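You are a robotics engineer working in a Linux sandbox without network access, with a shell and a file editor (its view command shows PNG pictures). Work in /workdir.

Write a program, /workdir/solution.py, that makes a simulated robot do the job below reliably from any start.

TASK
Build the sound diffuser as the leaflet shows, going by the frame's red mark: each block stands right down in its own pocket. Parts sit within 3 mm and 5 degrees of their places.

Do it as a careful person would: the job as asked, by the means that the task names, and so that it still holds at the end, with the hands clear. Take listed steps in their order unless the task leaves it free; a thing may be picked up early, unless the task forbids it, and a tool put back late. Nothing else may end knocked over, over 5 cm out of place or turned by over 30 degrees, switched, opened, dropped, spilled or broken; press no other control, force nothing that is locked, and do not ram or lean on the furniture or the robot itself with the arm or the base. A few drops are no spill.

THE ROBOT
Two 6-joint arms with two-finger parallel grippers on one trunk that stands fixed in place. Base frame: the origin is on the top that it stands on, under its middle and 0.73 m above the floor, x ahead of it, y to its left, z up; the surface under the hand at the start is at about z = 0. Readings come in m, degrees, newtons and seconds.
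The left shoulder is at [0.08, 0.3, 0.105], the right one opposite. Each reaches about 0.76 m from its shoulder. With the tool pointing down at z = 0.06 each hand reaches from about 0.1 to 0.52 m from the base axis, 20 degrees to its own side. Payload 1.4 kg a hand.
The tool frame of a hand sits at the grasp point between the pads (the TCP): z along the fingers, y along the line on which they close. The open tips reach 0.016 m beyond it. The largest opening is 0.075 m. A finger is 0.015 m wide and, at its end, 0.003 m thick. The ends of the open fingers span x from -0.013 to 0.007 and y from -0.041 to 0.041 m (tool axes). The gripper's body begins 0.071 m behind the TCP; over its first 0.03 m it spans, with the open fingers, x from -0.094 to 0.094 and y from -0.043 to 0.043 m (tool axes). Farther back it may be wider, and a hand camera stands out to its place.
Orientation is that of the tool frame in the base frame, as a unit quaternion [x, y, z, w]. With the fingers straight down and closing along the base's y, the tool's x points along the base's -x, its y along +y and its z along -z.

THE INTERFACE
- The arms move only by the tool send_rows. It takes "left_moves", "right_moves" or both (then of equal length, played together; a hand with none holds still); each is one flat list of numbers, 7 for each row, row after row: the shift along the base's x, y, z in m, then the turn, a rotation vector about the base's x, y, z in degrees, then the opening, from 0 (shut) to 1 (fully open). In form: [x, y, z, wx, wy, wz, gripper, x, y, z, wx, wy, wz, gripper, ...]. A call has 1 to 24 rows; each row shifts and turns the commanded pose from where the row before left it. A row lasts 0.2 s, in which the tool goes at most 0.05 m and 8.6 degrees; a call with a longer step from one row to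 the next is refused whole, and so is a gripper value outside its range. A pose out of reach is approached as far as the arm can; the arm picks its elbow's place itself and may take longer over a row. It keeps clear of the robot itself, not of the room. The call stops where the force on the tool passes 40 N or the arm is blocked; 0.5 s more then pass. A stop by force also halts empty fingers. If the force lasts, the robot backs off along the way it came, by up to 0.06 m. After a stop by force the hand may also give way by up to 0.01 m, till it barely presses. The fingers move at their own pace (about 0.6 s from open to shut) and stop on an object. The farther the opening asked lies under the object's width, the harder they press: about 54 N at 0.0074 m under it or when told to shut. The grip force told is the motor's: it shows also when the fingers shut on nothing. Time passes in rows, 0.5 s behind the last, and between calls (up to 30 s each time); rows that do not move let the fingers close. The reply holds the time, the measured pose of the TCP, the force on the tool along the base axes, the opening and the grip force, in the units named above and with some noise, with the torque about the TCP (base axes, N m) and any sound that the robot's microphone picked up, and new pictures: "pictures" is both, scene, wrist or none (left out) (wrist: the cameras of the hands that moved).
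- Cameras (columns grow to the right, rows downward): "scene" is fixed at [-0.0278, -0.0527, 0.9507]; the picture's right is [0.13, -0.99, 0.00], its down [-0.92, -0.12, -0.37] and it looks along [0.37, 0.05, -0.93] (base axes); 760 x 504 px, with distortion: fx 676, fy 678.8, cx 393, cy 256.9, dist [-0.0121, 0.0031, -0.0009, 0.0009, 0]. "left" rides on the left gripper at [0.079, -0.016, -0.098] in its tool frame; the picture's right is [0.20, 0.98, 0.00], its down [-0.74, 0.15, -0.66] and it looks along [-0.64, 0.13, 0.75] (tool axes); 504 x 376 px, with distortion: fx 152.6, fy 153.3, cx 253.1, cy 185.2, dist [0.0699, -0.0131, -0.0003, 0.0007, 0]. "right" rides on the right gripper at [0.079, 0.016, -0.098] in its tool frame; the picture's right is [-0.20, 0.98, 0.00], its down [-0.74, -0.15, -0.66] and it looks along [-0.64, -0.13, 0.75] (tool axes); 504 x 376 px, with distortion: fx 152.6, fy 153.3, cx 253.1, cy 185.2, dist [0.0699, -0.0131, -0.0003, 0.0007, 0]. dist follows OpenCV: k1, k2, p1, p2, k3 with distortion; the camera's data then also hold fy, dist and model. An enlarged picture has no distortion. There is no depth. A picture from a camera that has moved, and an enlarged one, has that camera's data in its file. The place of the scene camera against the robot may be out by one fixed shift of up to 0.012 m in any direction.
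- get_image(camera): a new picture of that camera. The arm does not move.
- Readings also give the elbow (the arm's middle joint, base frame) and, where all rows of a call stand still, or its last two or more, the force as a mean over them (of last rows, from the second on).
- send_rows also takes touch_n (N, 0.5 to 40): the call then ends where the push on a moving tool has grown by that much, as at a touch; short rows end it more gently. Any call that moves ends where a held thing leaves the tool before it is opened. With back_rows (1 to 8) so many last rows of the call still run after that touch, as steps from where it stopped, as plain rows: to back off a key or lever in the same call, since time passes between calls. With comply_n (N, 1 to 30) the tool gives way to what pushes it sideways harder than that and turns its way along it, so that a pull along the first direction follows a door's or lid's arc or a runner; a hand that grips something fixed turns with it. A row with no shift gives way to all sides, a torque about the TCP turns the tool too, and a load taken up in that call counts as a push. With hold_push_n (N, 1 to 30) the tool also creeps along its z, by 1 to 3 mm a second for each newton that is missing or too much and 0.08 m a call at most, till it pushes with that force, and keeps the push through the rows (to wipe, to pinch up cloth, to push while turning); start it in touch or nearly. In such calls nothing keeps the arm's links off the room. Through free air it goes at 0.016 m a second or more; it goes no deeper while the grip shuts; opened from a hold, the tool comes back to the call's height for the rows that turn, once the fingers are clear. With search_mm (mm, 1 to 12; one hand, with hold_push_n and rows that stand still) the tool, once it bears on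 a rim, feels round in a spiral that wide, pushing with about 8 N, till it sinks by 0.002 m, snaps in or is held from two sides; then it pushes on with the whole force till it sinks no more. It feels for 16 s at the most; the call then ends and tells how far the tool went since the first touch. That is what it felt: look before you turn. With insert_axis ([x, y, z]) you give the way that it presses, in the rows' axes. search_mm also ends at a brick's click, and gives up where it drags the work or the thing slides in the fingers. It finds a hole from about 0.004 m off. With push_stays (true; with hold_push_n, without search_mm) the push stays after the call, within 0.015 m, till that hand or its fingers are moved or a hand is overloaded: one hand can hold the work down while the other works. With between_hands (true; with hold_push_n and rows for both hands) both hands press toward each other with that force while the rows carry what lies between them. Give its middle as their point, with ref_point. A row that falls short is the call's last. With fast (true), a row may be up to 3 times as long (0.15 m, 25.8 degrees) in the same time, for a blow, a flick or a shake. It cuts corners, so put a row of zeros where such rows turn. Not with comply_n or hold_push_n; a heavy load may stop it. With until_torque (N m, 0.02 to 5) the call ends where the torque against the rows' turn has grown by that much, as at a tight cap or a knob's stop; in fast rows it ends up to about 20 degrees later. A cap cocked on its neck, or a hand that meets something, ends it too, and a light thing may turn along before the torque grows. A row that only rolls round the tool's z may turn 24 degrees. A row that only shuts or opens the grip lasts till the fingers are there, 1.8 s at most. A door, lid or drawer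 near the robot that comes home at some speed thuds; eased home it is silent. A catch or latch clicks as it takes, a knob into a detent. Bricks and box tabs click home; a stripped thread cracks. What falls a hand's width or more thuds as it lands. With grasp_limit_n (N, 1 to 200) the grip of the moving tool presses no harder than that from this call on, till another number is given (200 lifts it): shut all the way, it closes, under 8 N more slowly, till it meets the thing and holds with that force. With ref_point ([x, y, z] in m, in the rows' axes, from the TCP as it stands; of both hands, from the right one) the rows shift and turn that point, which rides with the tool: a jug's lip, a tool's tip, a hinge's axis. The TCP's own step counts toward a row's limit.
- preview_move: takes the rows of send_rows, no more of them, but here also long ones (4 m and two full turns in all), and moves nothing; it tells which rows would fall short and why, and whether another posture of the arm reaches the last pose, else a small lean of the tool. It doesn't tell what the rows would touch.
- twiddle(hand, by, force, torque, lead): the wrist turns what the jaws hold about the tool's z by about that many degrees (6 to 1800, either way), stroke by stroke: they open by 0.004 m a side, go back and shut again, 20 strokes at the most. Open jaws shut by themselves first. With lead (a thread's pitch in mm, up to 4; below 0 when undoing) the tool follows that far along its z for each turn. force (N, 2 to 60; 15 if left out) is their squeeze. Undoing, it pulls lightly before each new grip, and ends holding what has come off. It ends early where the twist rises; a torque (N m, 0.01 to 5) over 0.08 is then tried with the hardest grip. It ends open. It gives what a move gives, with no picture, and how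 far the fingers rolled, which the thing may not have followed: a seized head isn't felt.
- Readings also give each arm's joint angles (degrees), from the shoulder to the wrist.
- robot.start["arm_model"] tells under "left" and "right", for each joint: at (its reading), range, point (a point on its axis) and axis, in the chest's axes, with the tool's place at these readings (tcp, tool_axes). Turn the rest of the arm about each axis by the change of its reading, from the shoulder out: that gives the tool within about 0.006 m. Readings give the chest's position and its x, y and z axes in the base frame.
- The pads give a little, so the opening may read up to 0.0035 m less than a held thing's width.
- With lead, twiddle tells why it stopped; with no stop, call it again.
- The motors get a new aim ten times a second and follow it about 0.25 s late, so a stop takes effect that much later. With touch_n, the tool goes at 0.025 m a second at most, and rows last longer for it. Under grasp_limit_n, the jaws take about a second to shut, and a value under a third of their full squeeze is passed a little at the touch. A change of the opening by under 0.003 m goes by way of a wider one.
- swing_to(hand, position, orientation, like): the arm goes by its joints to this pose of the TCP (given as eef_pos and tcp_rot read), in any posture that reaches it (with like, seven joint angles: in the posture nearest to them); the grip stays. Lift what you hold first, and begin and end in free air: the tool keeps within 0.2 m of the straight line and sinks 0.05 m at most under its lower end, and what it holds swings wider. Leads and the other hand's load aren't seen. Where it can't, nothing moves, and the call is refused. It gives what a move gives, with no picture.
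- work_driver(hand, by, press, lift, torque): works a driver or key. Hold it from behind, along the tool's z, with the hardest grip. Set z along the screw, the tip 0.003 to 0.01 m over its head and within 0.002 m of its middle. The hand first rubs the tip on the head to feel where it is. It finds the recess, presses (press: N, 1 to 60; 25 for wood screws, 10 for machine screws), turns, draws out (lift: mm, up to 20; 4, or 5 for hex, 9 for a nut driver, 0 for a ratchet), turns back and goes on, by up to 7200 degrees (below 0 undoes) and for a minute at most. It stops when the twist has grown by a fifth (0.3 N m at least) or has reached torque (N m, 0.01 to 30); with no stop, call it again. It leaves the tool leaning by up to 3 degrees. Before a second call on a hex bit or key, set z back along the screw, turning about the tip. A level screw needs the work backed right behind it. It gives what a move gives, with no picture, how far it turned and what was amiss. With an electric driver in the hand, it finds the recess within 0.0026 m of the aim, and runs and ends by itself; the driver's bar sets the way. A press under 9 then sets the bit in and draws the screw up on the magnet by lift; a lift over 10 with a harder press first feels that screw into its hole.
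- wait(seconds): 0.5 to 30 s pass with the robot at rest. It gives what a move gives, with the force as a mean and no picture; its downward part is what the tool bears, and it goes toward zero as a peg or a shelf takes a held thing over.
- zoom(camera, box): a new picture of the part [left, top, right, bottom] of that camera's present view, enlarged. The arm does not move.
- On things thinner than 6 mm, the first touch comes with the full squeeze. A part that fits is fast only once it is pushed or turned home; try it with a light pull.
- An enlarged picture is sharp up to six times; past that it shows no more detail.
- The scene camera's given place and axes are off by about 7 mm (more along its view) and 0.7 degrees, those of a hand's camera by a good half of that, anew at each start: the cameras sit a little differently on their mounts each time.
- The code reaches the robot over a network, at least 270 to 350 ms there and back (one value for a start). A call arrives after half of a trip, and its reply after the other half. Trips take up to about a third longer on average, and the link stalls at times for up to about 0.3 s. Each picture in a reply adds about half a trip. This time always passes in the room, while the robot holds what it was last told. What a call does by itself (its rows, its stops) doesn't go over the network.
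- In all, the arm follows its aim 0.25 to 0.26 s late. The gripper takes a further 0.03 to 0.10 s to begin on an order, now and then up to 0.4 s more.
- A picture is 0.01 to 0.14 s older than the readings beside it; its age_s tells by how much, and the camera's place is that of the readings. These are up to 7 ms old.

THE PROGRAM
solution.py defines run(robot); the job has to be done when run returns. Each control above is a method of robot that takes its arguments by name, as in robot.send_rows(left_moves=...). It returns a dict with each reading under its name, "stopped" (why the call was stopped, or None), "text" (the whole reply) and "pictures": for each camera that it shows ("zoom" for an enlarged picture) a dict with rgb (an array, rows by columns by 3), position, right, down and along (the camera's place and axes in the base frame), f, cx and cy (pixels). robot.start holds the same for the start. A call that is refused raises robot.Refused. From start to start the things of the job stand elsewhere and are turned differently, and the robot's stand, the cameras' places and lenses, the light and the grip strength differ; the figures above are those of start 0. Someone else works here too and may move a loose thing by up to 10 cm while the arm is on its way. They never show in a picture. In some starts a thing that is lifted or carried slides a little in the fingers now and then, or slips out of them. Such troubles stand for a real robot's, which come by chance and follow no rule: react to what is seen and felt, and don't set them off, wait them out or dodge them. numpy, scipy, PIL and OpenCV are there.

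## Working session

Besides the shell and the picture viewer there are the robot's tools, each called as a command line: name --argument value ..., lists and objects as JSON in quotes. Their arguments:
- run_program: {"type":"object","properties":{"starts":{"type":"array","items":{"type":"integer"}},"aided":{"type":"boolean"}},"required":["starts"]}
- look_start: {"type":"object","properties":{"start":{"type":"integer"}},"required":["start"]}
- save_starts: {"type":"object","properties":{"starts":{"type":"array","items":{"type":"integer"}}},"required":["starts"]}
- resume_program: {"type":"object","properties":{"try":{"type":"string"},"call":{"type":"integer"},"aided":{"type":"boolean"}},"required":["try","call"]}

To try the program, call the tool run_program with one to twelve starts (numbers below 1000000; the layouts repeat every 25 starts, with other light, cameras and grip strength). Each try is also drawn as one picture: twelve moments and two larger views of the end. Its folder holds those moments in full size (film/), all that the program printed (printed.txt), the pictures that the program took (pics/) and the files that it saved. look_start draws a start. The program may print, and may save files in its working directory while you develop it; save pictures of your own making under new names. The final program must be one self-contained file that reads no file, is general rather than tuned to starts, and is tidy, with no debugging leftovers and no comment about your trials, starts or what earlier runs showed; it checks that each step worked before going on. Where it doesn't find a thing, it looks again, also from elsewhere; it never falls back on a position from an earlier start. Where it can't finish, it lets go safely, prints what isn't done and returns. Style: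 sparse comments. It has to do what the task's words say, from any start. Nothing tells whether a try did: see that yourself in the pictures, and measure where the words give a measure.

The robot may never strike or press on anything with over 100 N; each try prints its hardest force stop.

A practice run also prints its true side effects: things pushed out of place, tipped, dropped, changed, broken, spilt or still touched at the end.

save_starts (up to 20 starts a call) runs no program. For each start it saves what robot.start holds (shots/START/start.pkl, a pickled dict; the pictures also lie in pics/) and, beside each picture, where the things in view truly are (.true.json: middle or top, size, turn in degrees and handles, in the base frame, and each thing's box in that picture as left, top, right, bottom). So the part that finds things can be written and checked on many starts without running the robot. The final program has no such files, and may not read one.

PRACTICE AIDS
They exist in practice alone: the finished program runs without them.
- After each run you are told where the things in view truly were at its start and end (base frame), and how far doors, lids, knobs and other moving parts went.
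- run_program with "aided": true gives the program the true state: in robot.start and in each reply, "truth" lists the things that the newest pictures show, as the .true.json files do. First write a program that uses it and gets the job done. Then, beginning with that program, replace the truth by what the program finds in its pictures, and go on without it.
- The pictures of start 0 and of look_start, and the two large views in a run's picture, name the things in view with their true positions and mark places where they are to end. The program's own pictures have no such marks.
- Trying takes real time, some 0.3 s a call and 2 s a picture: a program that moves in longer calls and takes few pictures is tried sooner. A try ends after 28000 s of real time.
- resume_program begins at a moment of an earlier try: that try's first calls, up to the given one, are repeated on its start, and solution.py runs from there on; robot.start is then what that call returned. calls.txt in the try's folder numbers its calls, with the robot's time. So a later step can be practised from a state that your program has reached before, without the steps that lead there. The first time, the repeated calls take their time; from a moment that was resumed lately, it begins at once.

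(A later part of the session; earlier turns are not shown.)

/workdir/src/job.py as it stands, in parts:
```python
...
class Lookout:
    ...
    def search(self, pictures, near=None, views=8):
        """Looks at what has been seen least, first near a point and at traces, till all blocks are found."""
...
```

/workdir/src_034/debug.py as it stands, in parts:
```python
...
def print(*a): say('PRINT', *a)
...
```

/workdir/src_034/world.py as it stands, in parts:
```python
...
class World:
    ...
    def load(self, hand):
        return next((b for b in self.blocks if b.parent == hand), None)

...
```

```bash
cd /workdir && cat > t99.py <<'EOF'
import pickle,numpy as np
np.set_printoptions(precision=2,suppress=True,linewidth=200)
D=pickle.load(open('tmp/seated0.pkl','rb'))+pickle.load(open('tmp/seated1.pkl','rb'))
bad=[d for d in D if '45017' in d[0] and d[2]==1]
good=[d for d in D if not('45017' in d[0] and d[2]==1) and not('44023' in d[0] and d[1]>375)]
for d in bad: print(d[1],d[3],np.array(d[4:7]),d[7] and (np.array(d[7][:3]),np.round(d[7][3]*[57,57,57,1e3,1e3,1e3]).tolist()))
for lo,hi in ((.3,.5),(.5,.7),(.7,1.1)):
  for k in range(4):
    A=np.array([d[4:7] for d in good if lo<d[6]<=hi and d[2]//4==k]); print(lo,k,len(A),np.percentile(A[:,0],[0,.3,1,5,50]),np.percentile(A[:,1],[0,.3,1,5,50]))
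print('gains')
for d in good:
    if d[7] and d[7][0]>d[4]+.2 and d[7][1]>d[5]+.05: print(d[0][9:],d[1],d[2],d[3],np.array(d[4:7]),np.array(d[7][:3]),np.round(d[7][3]*[57,57,57,1e3,1e3,1e3]).tolist())
EOF
python3 t99.py | head -70
cat > t100.py <<'EOF'
import re,glob,numpy as np
nT=0;ends=[]
for f in sorted(glob.glob('runs/02[2-9]_*/log.txt')+glob.glob('runs/03*_*/log.txt')):
    L=open(f).read().split('\n'); st=0; seq=[]
    for i,l in enumerate(L):
        if l.startswith('PLACE'): st=1; tbl=l[6]=='['; seq=[]
        elif l.startswith('    =>'):
            st+=1
            if st==3 and seq and not tbl:
                if any('TOUCH' in s for s in seq): print(f[5:-8],[s for s in seq if 'TOUCH' in s][0].strip()[:190])
                F=[[float(x) for x in re.search(r'foot \[([^\]]*)\]',s)[1].split(',')] for s in seq if 'foot' in s]
                m=[np.abs(np.array(F)[k:k+4,:2]).max(1).min() for k in range(len(F)-3)]
                if m and max(m)>4: ends.append((round(max(m),1),f[5:-8],seq[0].split()[0]))
        elif st==2 and "touch_n" in l: seq.append(l)
print(sorted(ends))
EOF
python3 t100.py
```

```text
147 True [0.36 0.56 0.73] (array([0.5 , 0.64, 0.67]), [9.0, -2.0, -0.0, -4.0, 1.0, 10.0])
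150 True [0.26 0.46 0.81] (array([0.34, 0.63, 0.94]), [5.0, -7.0, -3.0, 0.0, 1.0, 6.0])
154 True [0.28 0.42 0.78] (array([0.4 , 0.61, 0.93]), [2.0, -19.0, -9.0, 5.0, 3.0, 3.0])
157 True [0.3  0.49 0.81] (array([0.39, 0.75, 0.78]), [1.0, -19.0, -7.0, 9.0, 4.0, -6.0])
168 True [0.15 0.17 0.61] (array([0.9 , 0.95, 0.71]), [32.0, -1.0, 0.0, 1.0, 9.0, 7.0])
172 True [0.1  0.22 0.33] None
180 True [0.12 0.17 0.57] (array([0.84, 0.93, 0.58]), [31.0, -1.0, -1.0, 2.0, 9.0, 5.0])
235 True [0.2  0.3  0.56] (array([0.45, 0.46, 0.84]), [16.0, 1.0, 0.0, -4.0, 5.0, 6.0])
243 True [0.18 0.19 0.44] (array([0.62, 0.49, 0.61]), [-2.0, 0.0, 1.0, 1.0, -1.0, 14.0])
251 True [0.14 0.18 0.31] None
320 True [0.16 0.37 0.28] None
325 True [0.32 0.4  0.33] None
355 True [0.28 0.47 0.38] None
378 True [0.33 0.54 0.56] (array([0.43, 0.63, 0.52]), [16.0, 5.0, -0.0, -0.0, 3.0, 2.0])
384 None [0.35 0.49 0.58] (array([0.56, 0.55, 0.69]), [2.0, -1.0, 0.0, -5.0, 9.0, 23.0])
388 None [0.45 0.53 0.66] (array([0.57, 0.48, 0.48]), [5.0, 2.0, -1.0, 3.0, -0.0, -6.0])
391 None [0.43 0.5  0.68] (array([0.63, 0.63, 0.74]), [6.0, -7.0, 1.0, -8.0, 11.0, 28.0])
449 True [0.04 0.42 0.33] None
0.3 0 1057 [0.   0.11 0.17 0.33 0.66] [0.31 0.51 0.54 0.65 0.85]
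0.3 1 933 [0.   0.11 0.16 0.34 0.69] [0.38 0.55 0.64 0.74 0.86]
0.3 2 565 [0.04 0.09 0.18 0.4  0.69] [0.32 0.38 0.5  0.71 0.88]
0.3 3 180 [0.13 0.16 0.26 0.36 0.7 ] [0.32 0.35 0.5  0.68 0.85]
0.5 0 633 [0.06 0.18 0.23 0.33 0.63] [0.51 0.53 0.59 0.67 0.84]
0.5 1 752 [0.06 0.17 0.24 0.38 0.65] [0.44 0.62 0.68 0.77 0.87]
0.5 2 394 [0.15 0.24 0.29 0.48 0.71] [0.54 0.63 0.7  0.77 0.9 ]
0.5 3 206 [0.07 0.11 0.19 0.45 0.72] [0.25 0.36 0.56 0.72 0.85]
0.7 0 435 [0.07 0.23 0.29 0.34 0.56] [0.52 0.56 0.64 0.74 0.91]
0.7 1 317 [0.12 0.13 0.2  0.3  0.54] [0.66 0.73 0.79 0.82 0.9 ]
0.7 2 232 [0.23 0.26 0.28 0.36 0.6 ] [0.61 0.67 0.7  0.76 0.93]
0.7 3 94 [0.27 0.28 0.29 0.36 0.62] [0.58 0.59 0.63 0.68 0.83]
gains
31012 258 0 True [0.5  0.8  0.56] [0.75 0.86 0.55] [2.0, 1.0, 0.0, -1.0, 2.0, -4.0]
31012 383 2 True [0.53 0.86 0.64] [0.83 0.92 0.61] [-1.0, -2.0, -0.0, 1.0, -1.0, -4.0]
31012 431 4 True [0.53 0.87 0.8 ] [0.88 0.92 1.  ] [-4.0, 2.0, -0.0, -2.0, -1.0, -9.0]
500016 191 0 True [0.34 0.86 0.63] [0.76 0.95 0.58] [1.0, -1.0, 0.0, 1.0, 1.0, -3.0]
500016 194 0 True [0.4  0.83 0.63] [0.76 0.93 0.66] [-1.0, -0.0, -1.0, 1.0, 1.0, -3.0]
500016 240 2 True [0.43 0.86 0.77] [0.76 0.93 0.74] [7.0, -8.0, 3.0, -1.0, 1.0, 4.0]
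500016 282 6 True [0.29 0.84 0.82] [0.68 0.91 0.76] [0.0, 0.0, -1.0, -0.0, -1.0, -0.0]
500016 303 6 True [0.52 0.83 0.42] [0.88 0.88 0.42] [0.0, -0.0, -0.0, 1.0, 1.0, -2.0]
500016 338 7 True [0.38 0.86 0.79] [0.76 0.92 0.75] [-0.0, -1.0, 0.0, 2.0, -1.0, -4.0]
500016 349 7 True [0.33 0.84 0.79] [0.66 0.91 0.79] [1.0, 2.0, 0.0, 0.0, 0.0, -2.0]
500016 446 1 True [0.52 0.6  0.5 ] [0.85 0.66 0.42] [-1.0, 2.0, -0.0, 1.0, -2.0, -5.0]
500047 214 3 True [0.3  0.81 0.63] [0.54 0.92 0.81] [5.0, -11.0, 0.0, -0.0, 1.0, 1.0]
500047 223 3 True [0.32 0.82 0.44] [0.68 0.9  0.44] [0.0, -1.0, -0.0, 0.0, 0.0, -2.0]
500047 481 7 True [0.48 0.83 0.7 ] [0.87 0.93 0.66] [-0.0, -8.0, -0.0, 7.0, 1.0, -9.0]
500047 484 15 True [0.41 0.82 0.62] [0.86 0.88 0.65] [0.0, -1.0, 0.0, 1.0, 0.0, -1.0]
500047 486 0 True [0.28 0.79 0.46] [0.84 0.88 0.43] [1.0, -0.0, 0.0, 1.0, -1.0, -2.0]
500065 150 2 True [0.39 0.84 0.82] [0.69 0.91 0.77] [0.0, 2.0, 0.0, 0.0, 0.0, -3.0]
500065 153 2 True [0.36 0.81 0.8 ] [0.61 0.86 0.76] [-7.0, -8.0, -3.0, -3.0, -3.0, 5.0]
500065 156 2 True [0.31 0.79 0.8 ] [0.59 0.85 0.61] [-5.0, -8.0, -3.0, -1.0, -2.0, 1.0]
500065 195 0 True [0.44 0.82 0.64] [0.74 0.92 0.6 ] [0.0, -1.0, -1.0, 1.0, 0.0, -3.0]
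500065 195 1 True [0.22 0.67 0.42] [0.88 0.88 0.42] [0.0, -1.0, 0.0, 2.0, -2.0, -3.0]
500065 199 0 True [0.44 0.79 0.65] [0.74 0.9  0.6 ] [0.0, -0.0, -0.0, 1.0, 0.0, -2.0]
500065 329 2 True [0.31 0.82 0.54] [0.86 0.88 0.49] [0.0, -1.0, 0.0, -0.0, -1.0, -1.0]
500065 334 2 True [0.28 0.72 0.66] [0.79 0.81 0.61] [-0.0, -0.0, -0.0, -1.0, -1.0, -1.0]
500065 337 2 True [0.34 0.7  0.64] [0.83 0.81 0.62] [0.0, -1.0, 0.0, -0.0, -0.0, -2.0]
500065 340 2 True [0.25 0.73 0.66] [0.79 0.79 0.61] [0.0, -0.0, 0.0, -1.0, -1.0, -1.0]
500065 378 2 True [0.33 0.83 0.41] [0.85 0.88 0.39] [1.0, -0.0, 0.0, -0.0, -0.0, -2.0]
500065 383 2 True [0.33 0.75 0.58] [0.8  0.87 0.51] [1.0, -7.0, 1.0, -4.0, 4.0, 11.0]
500065 389 6 None [0.25 0.73 0.61] [0.71 0.79 0.59] [-0.0, -0.0, 0.0, 2.0, -1.0, -1.0]
500065 392 2 True [0.33 0.79 0.68] [0.59 0.89 0.71] [7.0, -7.0, 2.0, -4.0, 4.0, 11.0]
500065 409 13 True [0.07 0.57 0.63] [0.79 0.81 0.61] [0.0, -0.0, 0.0, 1.0, 0.0, -2.0]
500065 422 2 True [0.29 0.74 0.51] [0.82 0.81 0.47] [1.0, -2.0, 1.0, -0.0, -1.0, -3.0]
500068 169 1 True [0.47 0.83 0.4 ] [0.88 0.92 0.38] [0.0, -1.0, -0.0, 2.0, -1.0, -3.0]
500068 169 6 True [0.38 0.81 0.58] [0.73 0.87 0.6 ] [0.0, -0.0, -0.0, 1.0, -1.0, -2.0]
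500068 175 3 True [0.4  0.81 0.64] [0.79 0.93 0.6 ] [0.0, -1.0, 0.0, 1.0, 1.0, -2.0]
500068 178 1 True [0.54 0.82 0.54] [0.8  0.92 0.49] [-1.0, -1.0, -0.0, 2.0, -2.0, -3.0]
500068 389 2 True [0.5  0.68 0.7 ] [0.89 0.76 0.53] [-4.0, -4.0, 0.0, 5.0, -1.0, -16.0]
500068 392 6 True [0.52 0.84 0.66] [0.77 0.91 0.78] [-1.0, -2.0, -1.0, 4.0, -1.0, -6.0]
500093 131 2 True [0.51 0.87 0.65] [0.77 0.92 0.56] [1.0, -2.0, 1.0, 3.0, 1.0, -4.0]
036_start44023 #360 t616 r 3 {'touch_n': 12} TOUCH tcp [158.0, -367.0, 191.0] miss [-4.6, 2.5, 14.9] F [-1.6, 0.5, 2.5] gap 0.0418 foot [-3.45, 0.98, 96.88] tilt [-1.2, 1.0] yaw 0.0
[]
```

```bash
cd /workdir && wc -l src/*.py && cat src/kin.py src/model.py
```

```text
   103 src/debug.py
   140 src/find.py
   623 src/job.py
   148 src/kin.py
   152 src/model.py
   127 src/move.py
    37 src/p4.py
    23 src/p5.py
    23 src/p6.py
    27 src/p7.py
   355 src/plan.py
   294 src/see.py
   227 src/world.py
  2279 total
"""Builds the sound diffuser: sixteen blocks, each into its pocket of the frame, from the shortest to the longest.

The hands' cameras find the frame and the blocks by fitting their shapes to edges and colours. Every fit also
corrects the arms' and cameras' errors, and every pick and placement is checked in a new picture.
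"""
import itertools
import math
import re

import cv2
import numpy as np
from scipy.spatial import KDTree
from scipy.spatial.transform import Rotation

RAD = math.pi / 180
HANDS = ("left", "right")
OTHER = dict(left="right", right="left")
X, Y, Z = range(3)
RANDOM = np.random.default_rng(0)


# ---------------------------------------------------------------- poses

def pose(R=None, p=(0, 0, 0)):
    R, p = np.eye(3) if R is None else R, np.asarray(p)
    T = np.zeros((R.shape[:-2] or p.shape[:-1]) + (4, 4))
    T[..., :3, :3], T[..., :3, 3], T[..., 3, 3] = R, p, 1
    return T


def inv(T):
    return pose(T[:3, :3].T, -T[:3, :3].T @ T[:3, 3])


def apply(T, pts):
    return np.asarray(pts) @ T[:3, :3].T + T[:3, 3]


def rot(v):
    return cv2.Rodrigues(np.asarray(v, float))[0]


def rotvec(R):
    v = np.array([R[2, 1] - R[1, 2], R[0, 2] - R[2, 0], R[1, 0] - R[0, 1]]) / 2
    sine, cosine = np.linalg.norm(v), (R[0, 0] + R[1, 1] + R[2, 2] - 1) / 2
    if cosine < -0.9:
        return Rotation.from_matrix(R[:3, :3]).as_rotvec()
    return v * math.atan2(sine, cosine) / max(sine, 1e-15)


def turns(axis, angle):
    """Rotations about the x, y or z axis, for one angle or an array of them."""
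    i, j = (axis + 1) % 3, (axis + 2) % 3
    R = np.zeros(np.shape(angle) + (3, 3))
    R[..., axis, axis] = 1
    R[..., i, i] = R[..., j, j] = np.cos(angle)
    R[..., j, i] = np.sin(angle)
    R[..., i, j] = -R[..., j, i]
    return R


def shifted(T, d):
    return pose(T[:3, :3], T[:3, 3] + d)


def nudged(T, x, about=None):
    """T turned by x[:3] about its own origin, or the given point, and shifted by x[3:]."""
    about = T[:3, 3] if about is None else about
    R = rot(x[:3])
    return pose(R @ T[:3, :3], R @ (T[:3, 3] - about) + about + x[3:])


def nudge_all(T, xs):
    out = np.tile(T, (len(xs), 1, 1))
    out[:, :3, :3] = Rotation.from_rotvec(xs[:, :3]).as_matrix() @ T[:3, :3]
    out[:, :3, 3] += xs[:, 3:]
    return out


def tool_axes(yaw, lean):
    """Fingers down, closing across the heading yaw, the tips leaning ahead by lean."""
    return turns(Z, yaw) @ turns(Y, math.pi - lean)


def blend(A, B, t):
    return pose(rot(t * rotvec(B[:3, :3] @ A[:3, :3].T)) @ A[:3, :3], A[:3, 3] + t * (B[:3, 3] - A[:3, 3]))


def apart(A, B):
    return np.linalg.norm(A[:3, 3] - B[:3, 3]), np.linalg.norm(rotvec(A[:3, :3] @ B[:3, :3].T))


# ---------------------------------------------------------------- arm kinematics

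class Kinematics:
    """Joints: base yaw, three pitches, the wrist's side tilt and its roll."""
    LOW = np.array([-140, -88, 2, -88, -88, -118]) * RAD
    HIGH = np.array([140, 118, 175, 88, 88, 118]) * RAD

    def __init__(self, model, chest):
        pts = np.array(model["point"]) + chest
        at = np.array(model["at"]) * RAD
        axes = np.array(model["tool_axes"])
        self.base = pts[0, :2]
        self.offset = np.linalg.norm(pts[1, :2] - self.base)
        self.height = pts[1, 2]
        self.upper = np.linalg.norm(pts[3] - pts[1])
        fore = pts[4] - pts[3]
        self.fore = np.linalg.norm(fore)
        self.bend = math.acos(fore[2] / self.fore) - at[1] - at[3]
        side = np.array(model["axis"][5])
        wrist = pts[5] + side * ((pts[6] - pts[5]) @ side)
        self.neck = np.linalg.norm(wrist - pts[4])
        self.tcp = axes @ (np.array(model["tcp"]) + chest - wrist) * [1, 0, 1]

    def links(self, q):
        """Shoulder, elbow, the forearm's end and the wrist's centre."""
        angles = np.cumsum(q[..., :4] * [0, 1, 1, 1], -1) + [0, 0, self.bend, 0]
        lengths = np.array([0, self.upper, self.fore, self.neck])
        r = self.offset + np.cumsum(lengths * np.sin(angles), -1)
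        z = self.height + np.cumsum(lengths * np.cos(angles), -1)
        return np.stack([self.base[0] + r * np.cos(q[..., :1]), self.base[1] + r * np.sin(q[..., :1]), z], -1)

    def forward(self, q):
        R = turns(Z, q[..., 0]) @ turns(Y, q[..., 1:4].sum(-1)) @ turns(X, q[..., 4]) @ turns(Z, q[..., 5])
        return pose(R, self.links(q)[..., 3, :] + R @ self.tcp)

    def inverse(self, T):
        """Out of reach, the elbow comes out straight."""
        R = T[:3, :3]
        w = T[:3, 3] - R @ self.tcp
        dx, dy = w[0] - self.base[0], w[1] - self.base[1]
        yaw = math.atan2(dy, dx)
        M = turns(Z, -yaw) @ R
        pitch = math.atan2(M[0, 2], M[2, 2]) % (2 * math.pi)
        r = math.hypot(dx, dy) - self.offset - self.neck * math.sin(pitch)
        z = w[2] - self.height - self.neck * math.cos(pitch)
        c = (r * r + z * z - self.upper ** 2 - self.fore ** 2) / (2 * self.upper * self.fore)
        c = min(1, max(-1, c))
        elbow = math.acos(c)
        lift = math.atan2(r, z) - math.atan2(self.fore * math.sin(elbow), self.upper + self.fore * c)
        elbow -= self.bend
        return np.array([yaw, lift, elbow, pitch - lift - elbow,
                         -math.asin(min(1, max(-1, M[1, 2]))), math.atan2(M[1, 0], M[1, 1])])

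    def room(self, q):
        """The least room that any joint has left; the elbow is kept from straightening."""
        return min((q - self.LOW).min(), (self.HIGH - q).min(), q[2] + self.bend - 12 * RAD)


# ---------------------------------------------------------------- the parts

SIDE, ROUNDING = 0.042, 0.0015
LENGTHS = (0.030, 0.055, 0.080, 0.105)
NAMES = ("short", "medium", "long", "extra long")
CREAM, TEAL, ORANGE, BROWN, BLACK, RED, STRIP, PAPER, TABLE = range(9)
# The leaflet's view from above: the far row first, left to right, the red mark nearest.
PATTERN = ((ORANGE, CREAM, BROWN, TEAL),
           (BROWN, TEAL, ORANGE, CREAM),
           (CREAM, BROWN, TEAL, ORANGE),
           (TEAL, ORANGE, CREAM, BROWN))
PITCH, WALL, INNER, OUTER = 0.0465, 0.003, 0.0915, 0.1035
FLOOR, STRIP_TOP, RIM, MARK = 0.018, 0.0315, 0.032, 0.0465
AXES = np.eye(3)


class Shape:
    """Solid boxes, and points on edges and faces with the colour that each should show."""

    def __init__(self, boxes, edges, faces):
        self.boxes = np.array(boxes, float)
        self.at, self.along, self.n1, self.n2, self.colour, self.crease, self.line = map(np.array, zip(*edges))
        self.face_at, self.face_normal, self.face_colour = map(np.array, zip(*faces))
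        self.points = np.r_[self.at, self.face_at]
        self.share = 1 / np.bincount(self.line)[self.line]
        self.bounds = np.array([self.boxes[:, 0].min(0), self.boxes[:, 1].max(0)])
        self.radius = np.linalg.norm(self.boxes, axis=2).max()


def block_shape(kind, spacing, spots):
    half = np.array([SIDE, SIDE, LENGTHS[kind]]) / 2
    edges, faces, line = [], [], 0
    for k in range(3):
        a, b = AXES[k - 1], AXES[k - 2]
        n = max(2, round(2 * half[k] / spacing))
        for s, t in ((1, 1), (1, -1), (-1, 1), (-1, -1)):
            line += 1
            for u in (np.arange(n) + 0.5) / n * 2 - 1:
                edges.append(((s * a + t * b + 0.9 * u * AXES[k]) * half, AXES[k], s * a, t * b, kind, True, line))
        faces += [((s * a + t * b + side * AXES[k]) * half, side * AXES[k], kind)
                  for s in spots for t in spots for side in (1, -1)]
    return Shape([[-half, half]], edges, faces)


def frame_shape(per_pocket):
    """The origin is on the table under the middle; the red mark is on the -x side."""
    up = AXES[2]
    boxes, edges, faces, line = [[[-OUTER, -OUTER, 0], [OUTER, OUTER, FLOOR]]], [], [], 0
    steps = ((np.arange(per_pocket) + 0.5) / per_pocket - 0.5) * 0.8
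    spots = [(j - 1.5 + t) * PITCH for j in range(4) for t in steps]
    for a, b in ((AXES[0], AXES[1]), (AXES[1], AXES[0])):
        for k in (-1, 0, 1):
            middle, half = a * k * PITCH, a * WALL / 2 + b * INNER
            boxes.append([middle - half, middle + half + up * STRIP_TOP])
            for s in (1, -1):
                for z, n2 in ((STRIP_TOP, up), (FLOOR, -up)):
                    line += 1
                    edges += [(middle + a * s * WALL / 2 + b * t + up * z, b, a * s, n2, STRIP, False, line)
                              for t in spots]
        for s in (1, -1):
            middle, half = a * s * (INNER + OUTER) / 2, a * (OUTER - INNER) / 2 + b * OUTER
            boxes.append([middle - half, middle + half + up * RIM])
            line += 2
            for t in spots:
                marked = a[0] * s < 0 and abs(t) < MARK
                edges.append((a * s * OUTER + b * t + up * RIM, b, a * s, up, RED if marked else BLACK, False, line))
                edges.append((a * s * OUTER + b * t, b, a * s, -up, BLACK, False, line - 1))
                faces.append((middle + b * t + up * RIM, up, RED if marked else BLACK))
    faces += [(np.array([(i - 1.5) * PITCH, (j - 1.5) * PITCH, FLOOR]), up, BLACK)
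              for i in range(4) for j in range(4)]
    return Shape(boxes, edges, faces)


# A leaflet and its stand: x out of its back, z up its face from the middle of its lower edge.
LEAFLET, LEAFLET_LEAN = np.array([[0, -0.21, 0], [0.15, 0.21, 0.297]]), 30 * RAD


def pocket_pose(row, col):
    """Where the block of this pocket stands, in the frame's axes."""
    return pose(None, [(1.5 - row) * PITCH, (1.5 - col) * PITCH, FLOOR + LENGTHS[PATTERN[row][col]] / 2])


def hidden_by(boxes, T, eye, pts):
    """Which points have one of the boxes between them and the eye."""
    p = (pts - T[:3, 3]) @ T[:3, :3]
    ray = (eye - T[:3, 3]) @ T[:3, :3] - p
    ray = np.where(np.abs(ray) < 1e-9, 1e-9, ray)[:, None]
    a = (boxes[:, 0] + 2e-4 - p[:, None]) / ray
    b = (boxes[:, 1] - 2e-4 - p[:, None]) / ray
    enter, leave = np.minimum(a, b).max(2), np.maximum(a, b).min(2)
    return ((enter < leave) & (leave > 0) & (enter < 1)).any(1)


# ---------------------------------------------------------------- the hand's shape, in tool axes

OPENING, FINGER_BACK = 0.075, 0.007
# A finger's cross-sections in mm: z, the edge that faces away from the camera, the thickness.
FINGER = np.array([[16, -7.2, 2.1], [8, -14.4, 3.8], [0, -20.8, 4.6], [-10, -27.3, 6.3], [-20, -33.9, 10.2],
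                   [-30, -41.2, 14.5], [-40, -62, 18], [-56, -99, 24], [-71, -99, 24]]) / 1000


def finger_corners(gap, side):
    return np.array([[x, side * (gap / 2 + y), z] for z, front, thick in FINGER
                     for x in (front, FINGER_BACK) for y in (0, thick)])


def fingers_shape():
    """The outline of the open fingers as the hand's camera sees them."""
    x, y, z = AXES
    edges, faces = [], []
    for side in (1, -1):
        corners = finger_corners(OPENING + 0.001, side).reshape(-1, 4, 3)[:6]
        for line, (nodes, out) in enumerate(((corners[:, 0], -side * y), (corners[:, 3], side * y))):
            for a, b in zip(nodes, nodes[1:]):
                edges += [(a + t * (b - a), (b - a) / np.linalg.norm(b - a), x - z + out, z - x + out, BLACK, False,
                           3 * (side + 1) + line) for t in (0.17, 0.5, 0.83)]
        edges += [(corners[0, 2:].mean(0), y, x, z - x / 2, BLACK, False, 3 * (side + 1) + 2)] * 2
        faces += [((c[0] + c[3]) / 2, x, BLACK) for c in corners[1:]]
    return Shape([[-0.04 * np.ones(3), -0.04 * np.ones(3)]], edges, faces)


FRAME, FINGERS = 4, 5
FINE = [block_shape(k, 0.004, (-0.8, -0.3, 0.3, 0.8)) for k in range(4)] + [frame_shape(5), fingers_shape()]
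COARSE = [block_shape(k, 0.012, (-0.55, 0.55)) for k in range(4)] + [frame_shape(2), fingers_shape()]


def hand_points(hand, gap):
    """Points on the hand's skin, each with a radius."""
    pts = []
    for z in (0.016, 0.01, 0.004, -0.003, -0.01, -0.018, -0.026, -0.034, -0.042, -0.049, -0.056, -0.07):
        front, thick = (np.interp(-z, -FINGER[:, 0], FINGER[:, k]) for k in (1, 2))
        for x in np.linspace(front, FINGER_BACK, 2 if z > -0.02 else 3 if z > -0.05 else 6):
            pts += [(x, s * (gap / 2 + y), z, 0) for s in (1, -1) for y in (0, thick + 0.001)]
    pts += [(x, y, -0.083, 0.012) for x in (-0.086, -0.058, -0.031, -0.004) for y in (-0.033, 0, 0.033)]
    pts += [(-0.05, 0, -0.105, 0.042), (-0.044, 0, -0.145, 0.034)]
    y = -0.018 if hand == "left" else 0.018
    pts += [(0.089, y, -0.109, 0.018)] + [(0.089 - t, y * (1 - 7 * t), -0.109 - 0.13 * t, 0.008) for t in (0.03, 0.06)]
    return np.array(pts)


def block_points(kind):
    half = np.array([SIDE, SIDE, LENGTHS[kind]]) / 2
    return np.r_[COARSE[kind].at, CORNERS * half]


def box_distance(pts, T, box):
    """Signed distances of points from a box."""
    d = np.abs((pts - T[:3, 3]) @ T[:3, :3] - (box[0] + box[1]) / 2) - (box[1] - box[0]) / 2
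    return np.sqrt((np.maximum(d, 0) ** 2).sum(-1)) + np.minimum(d.max(-1), 0)
```

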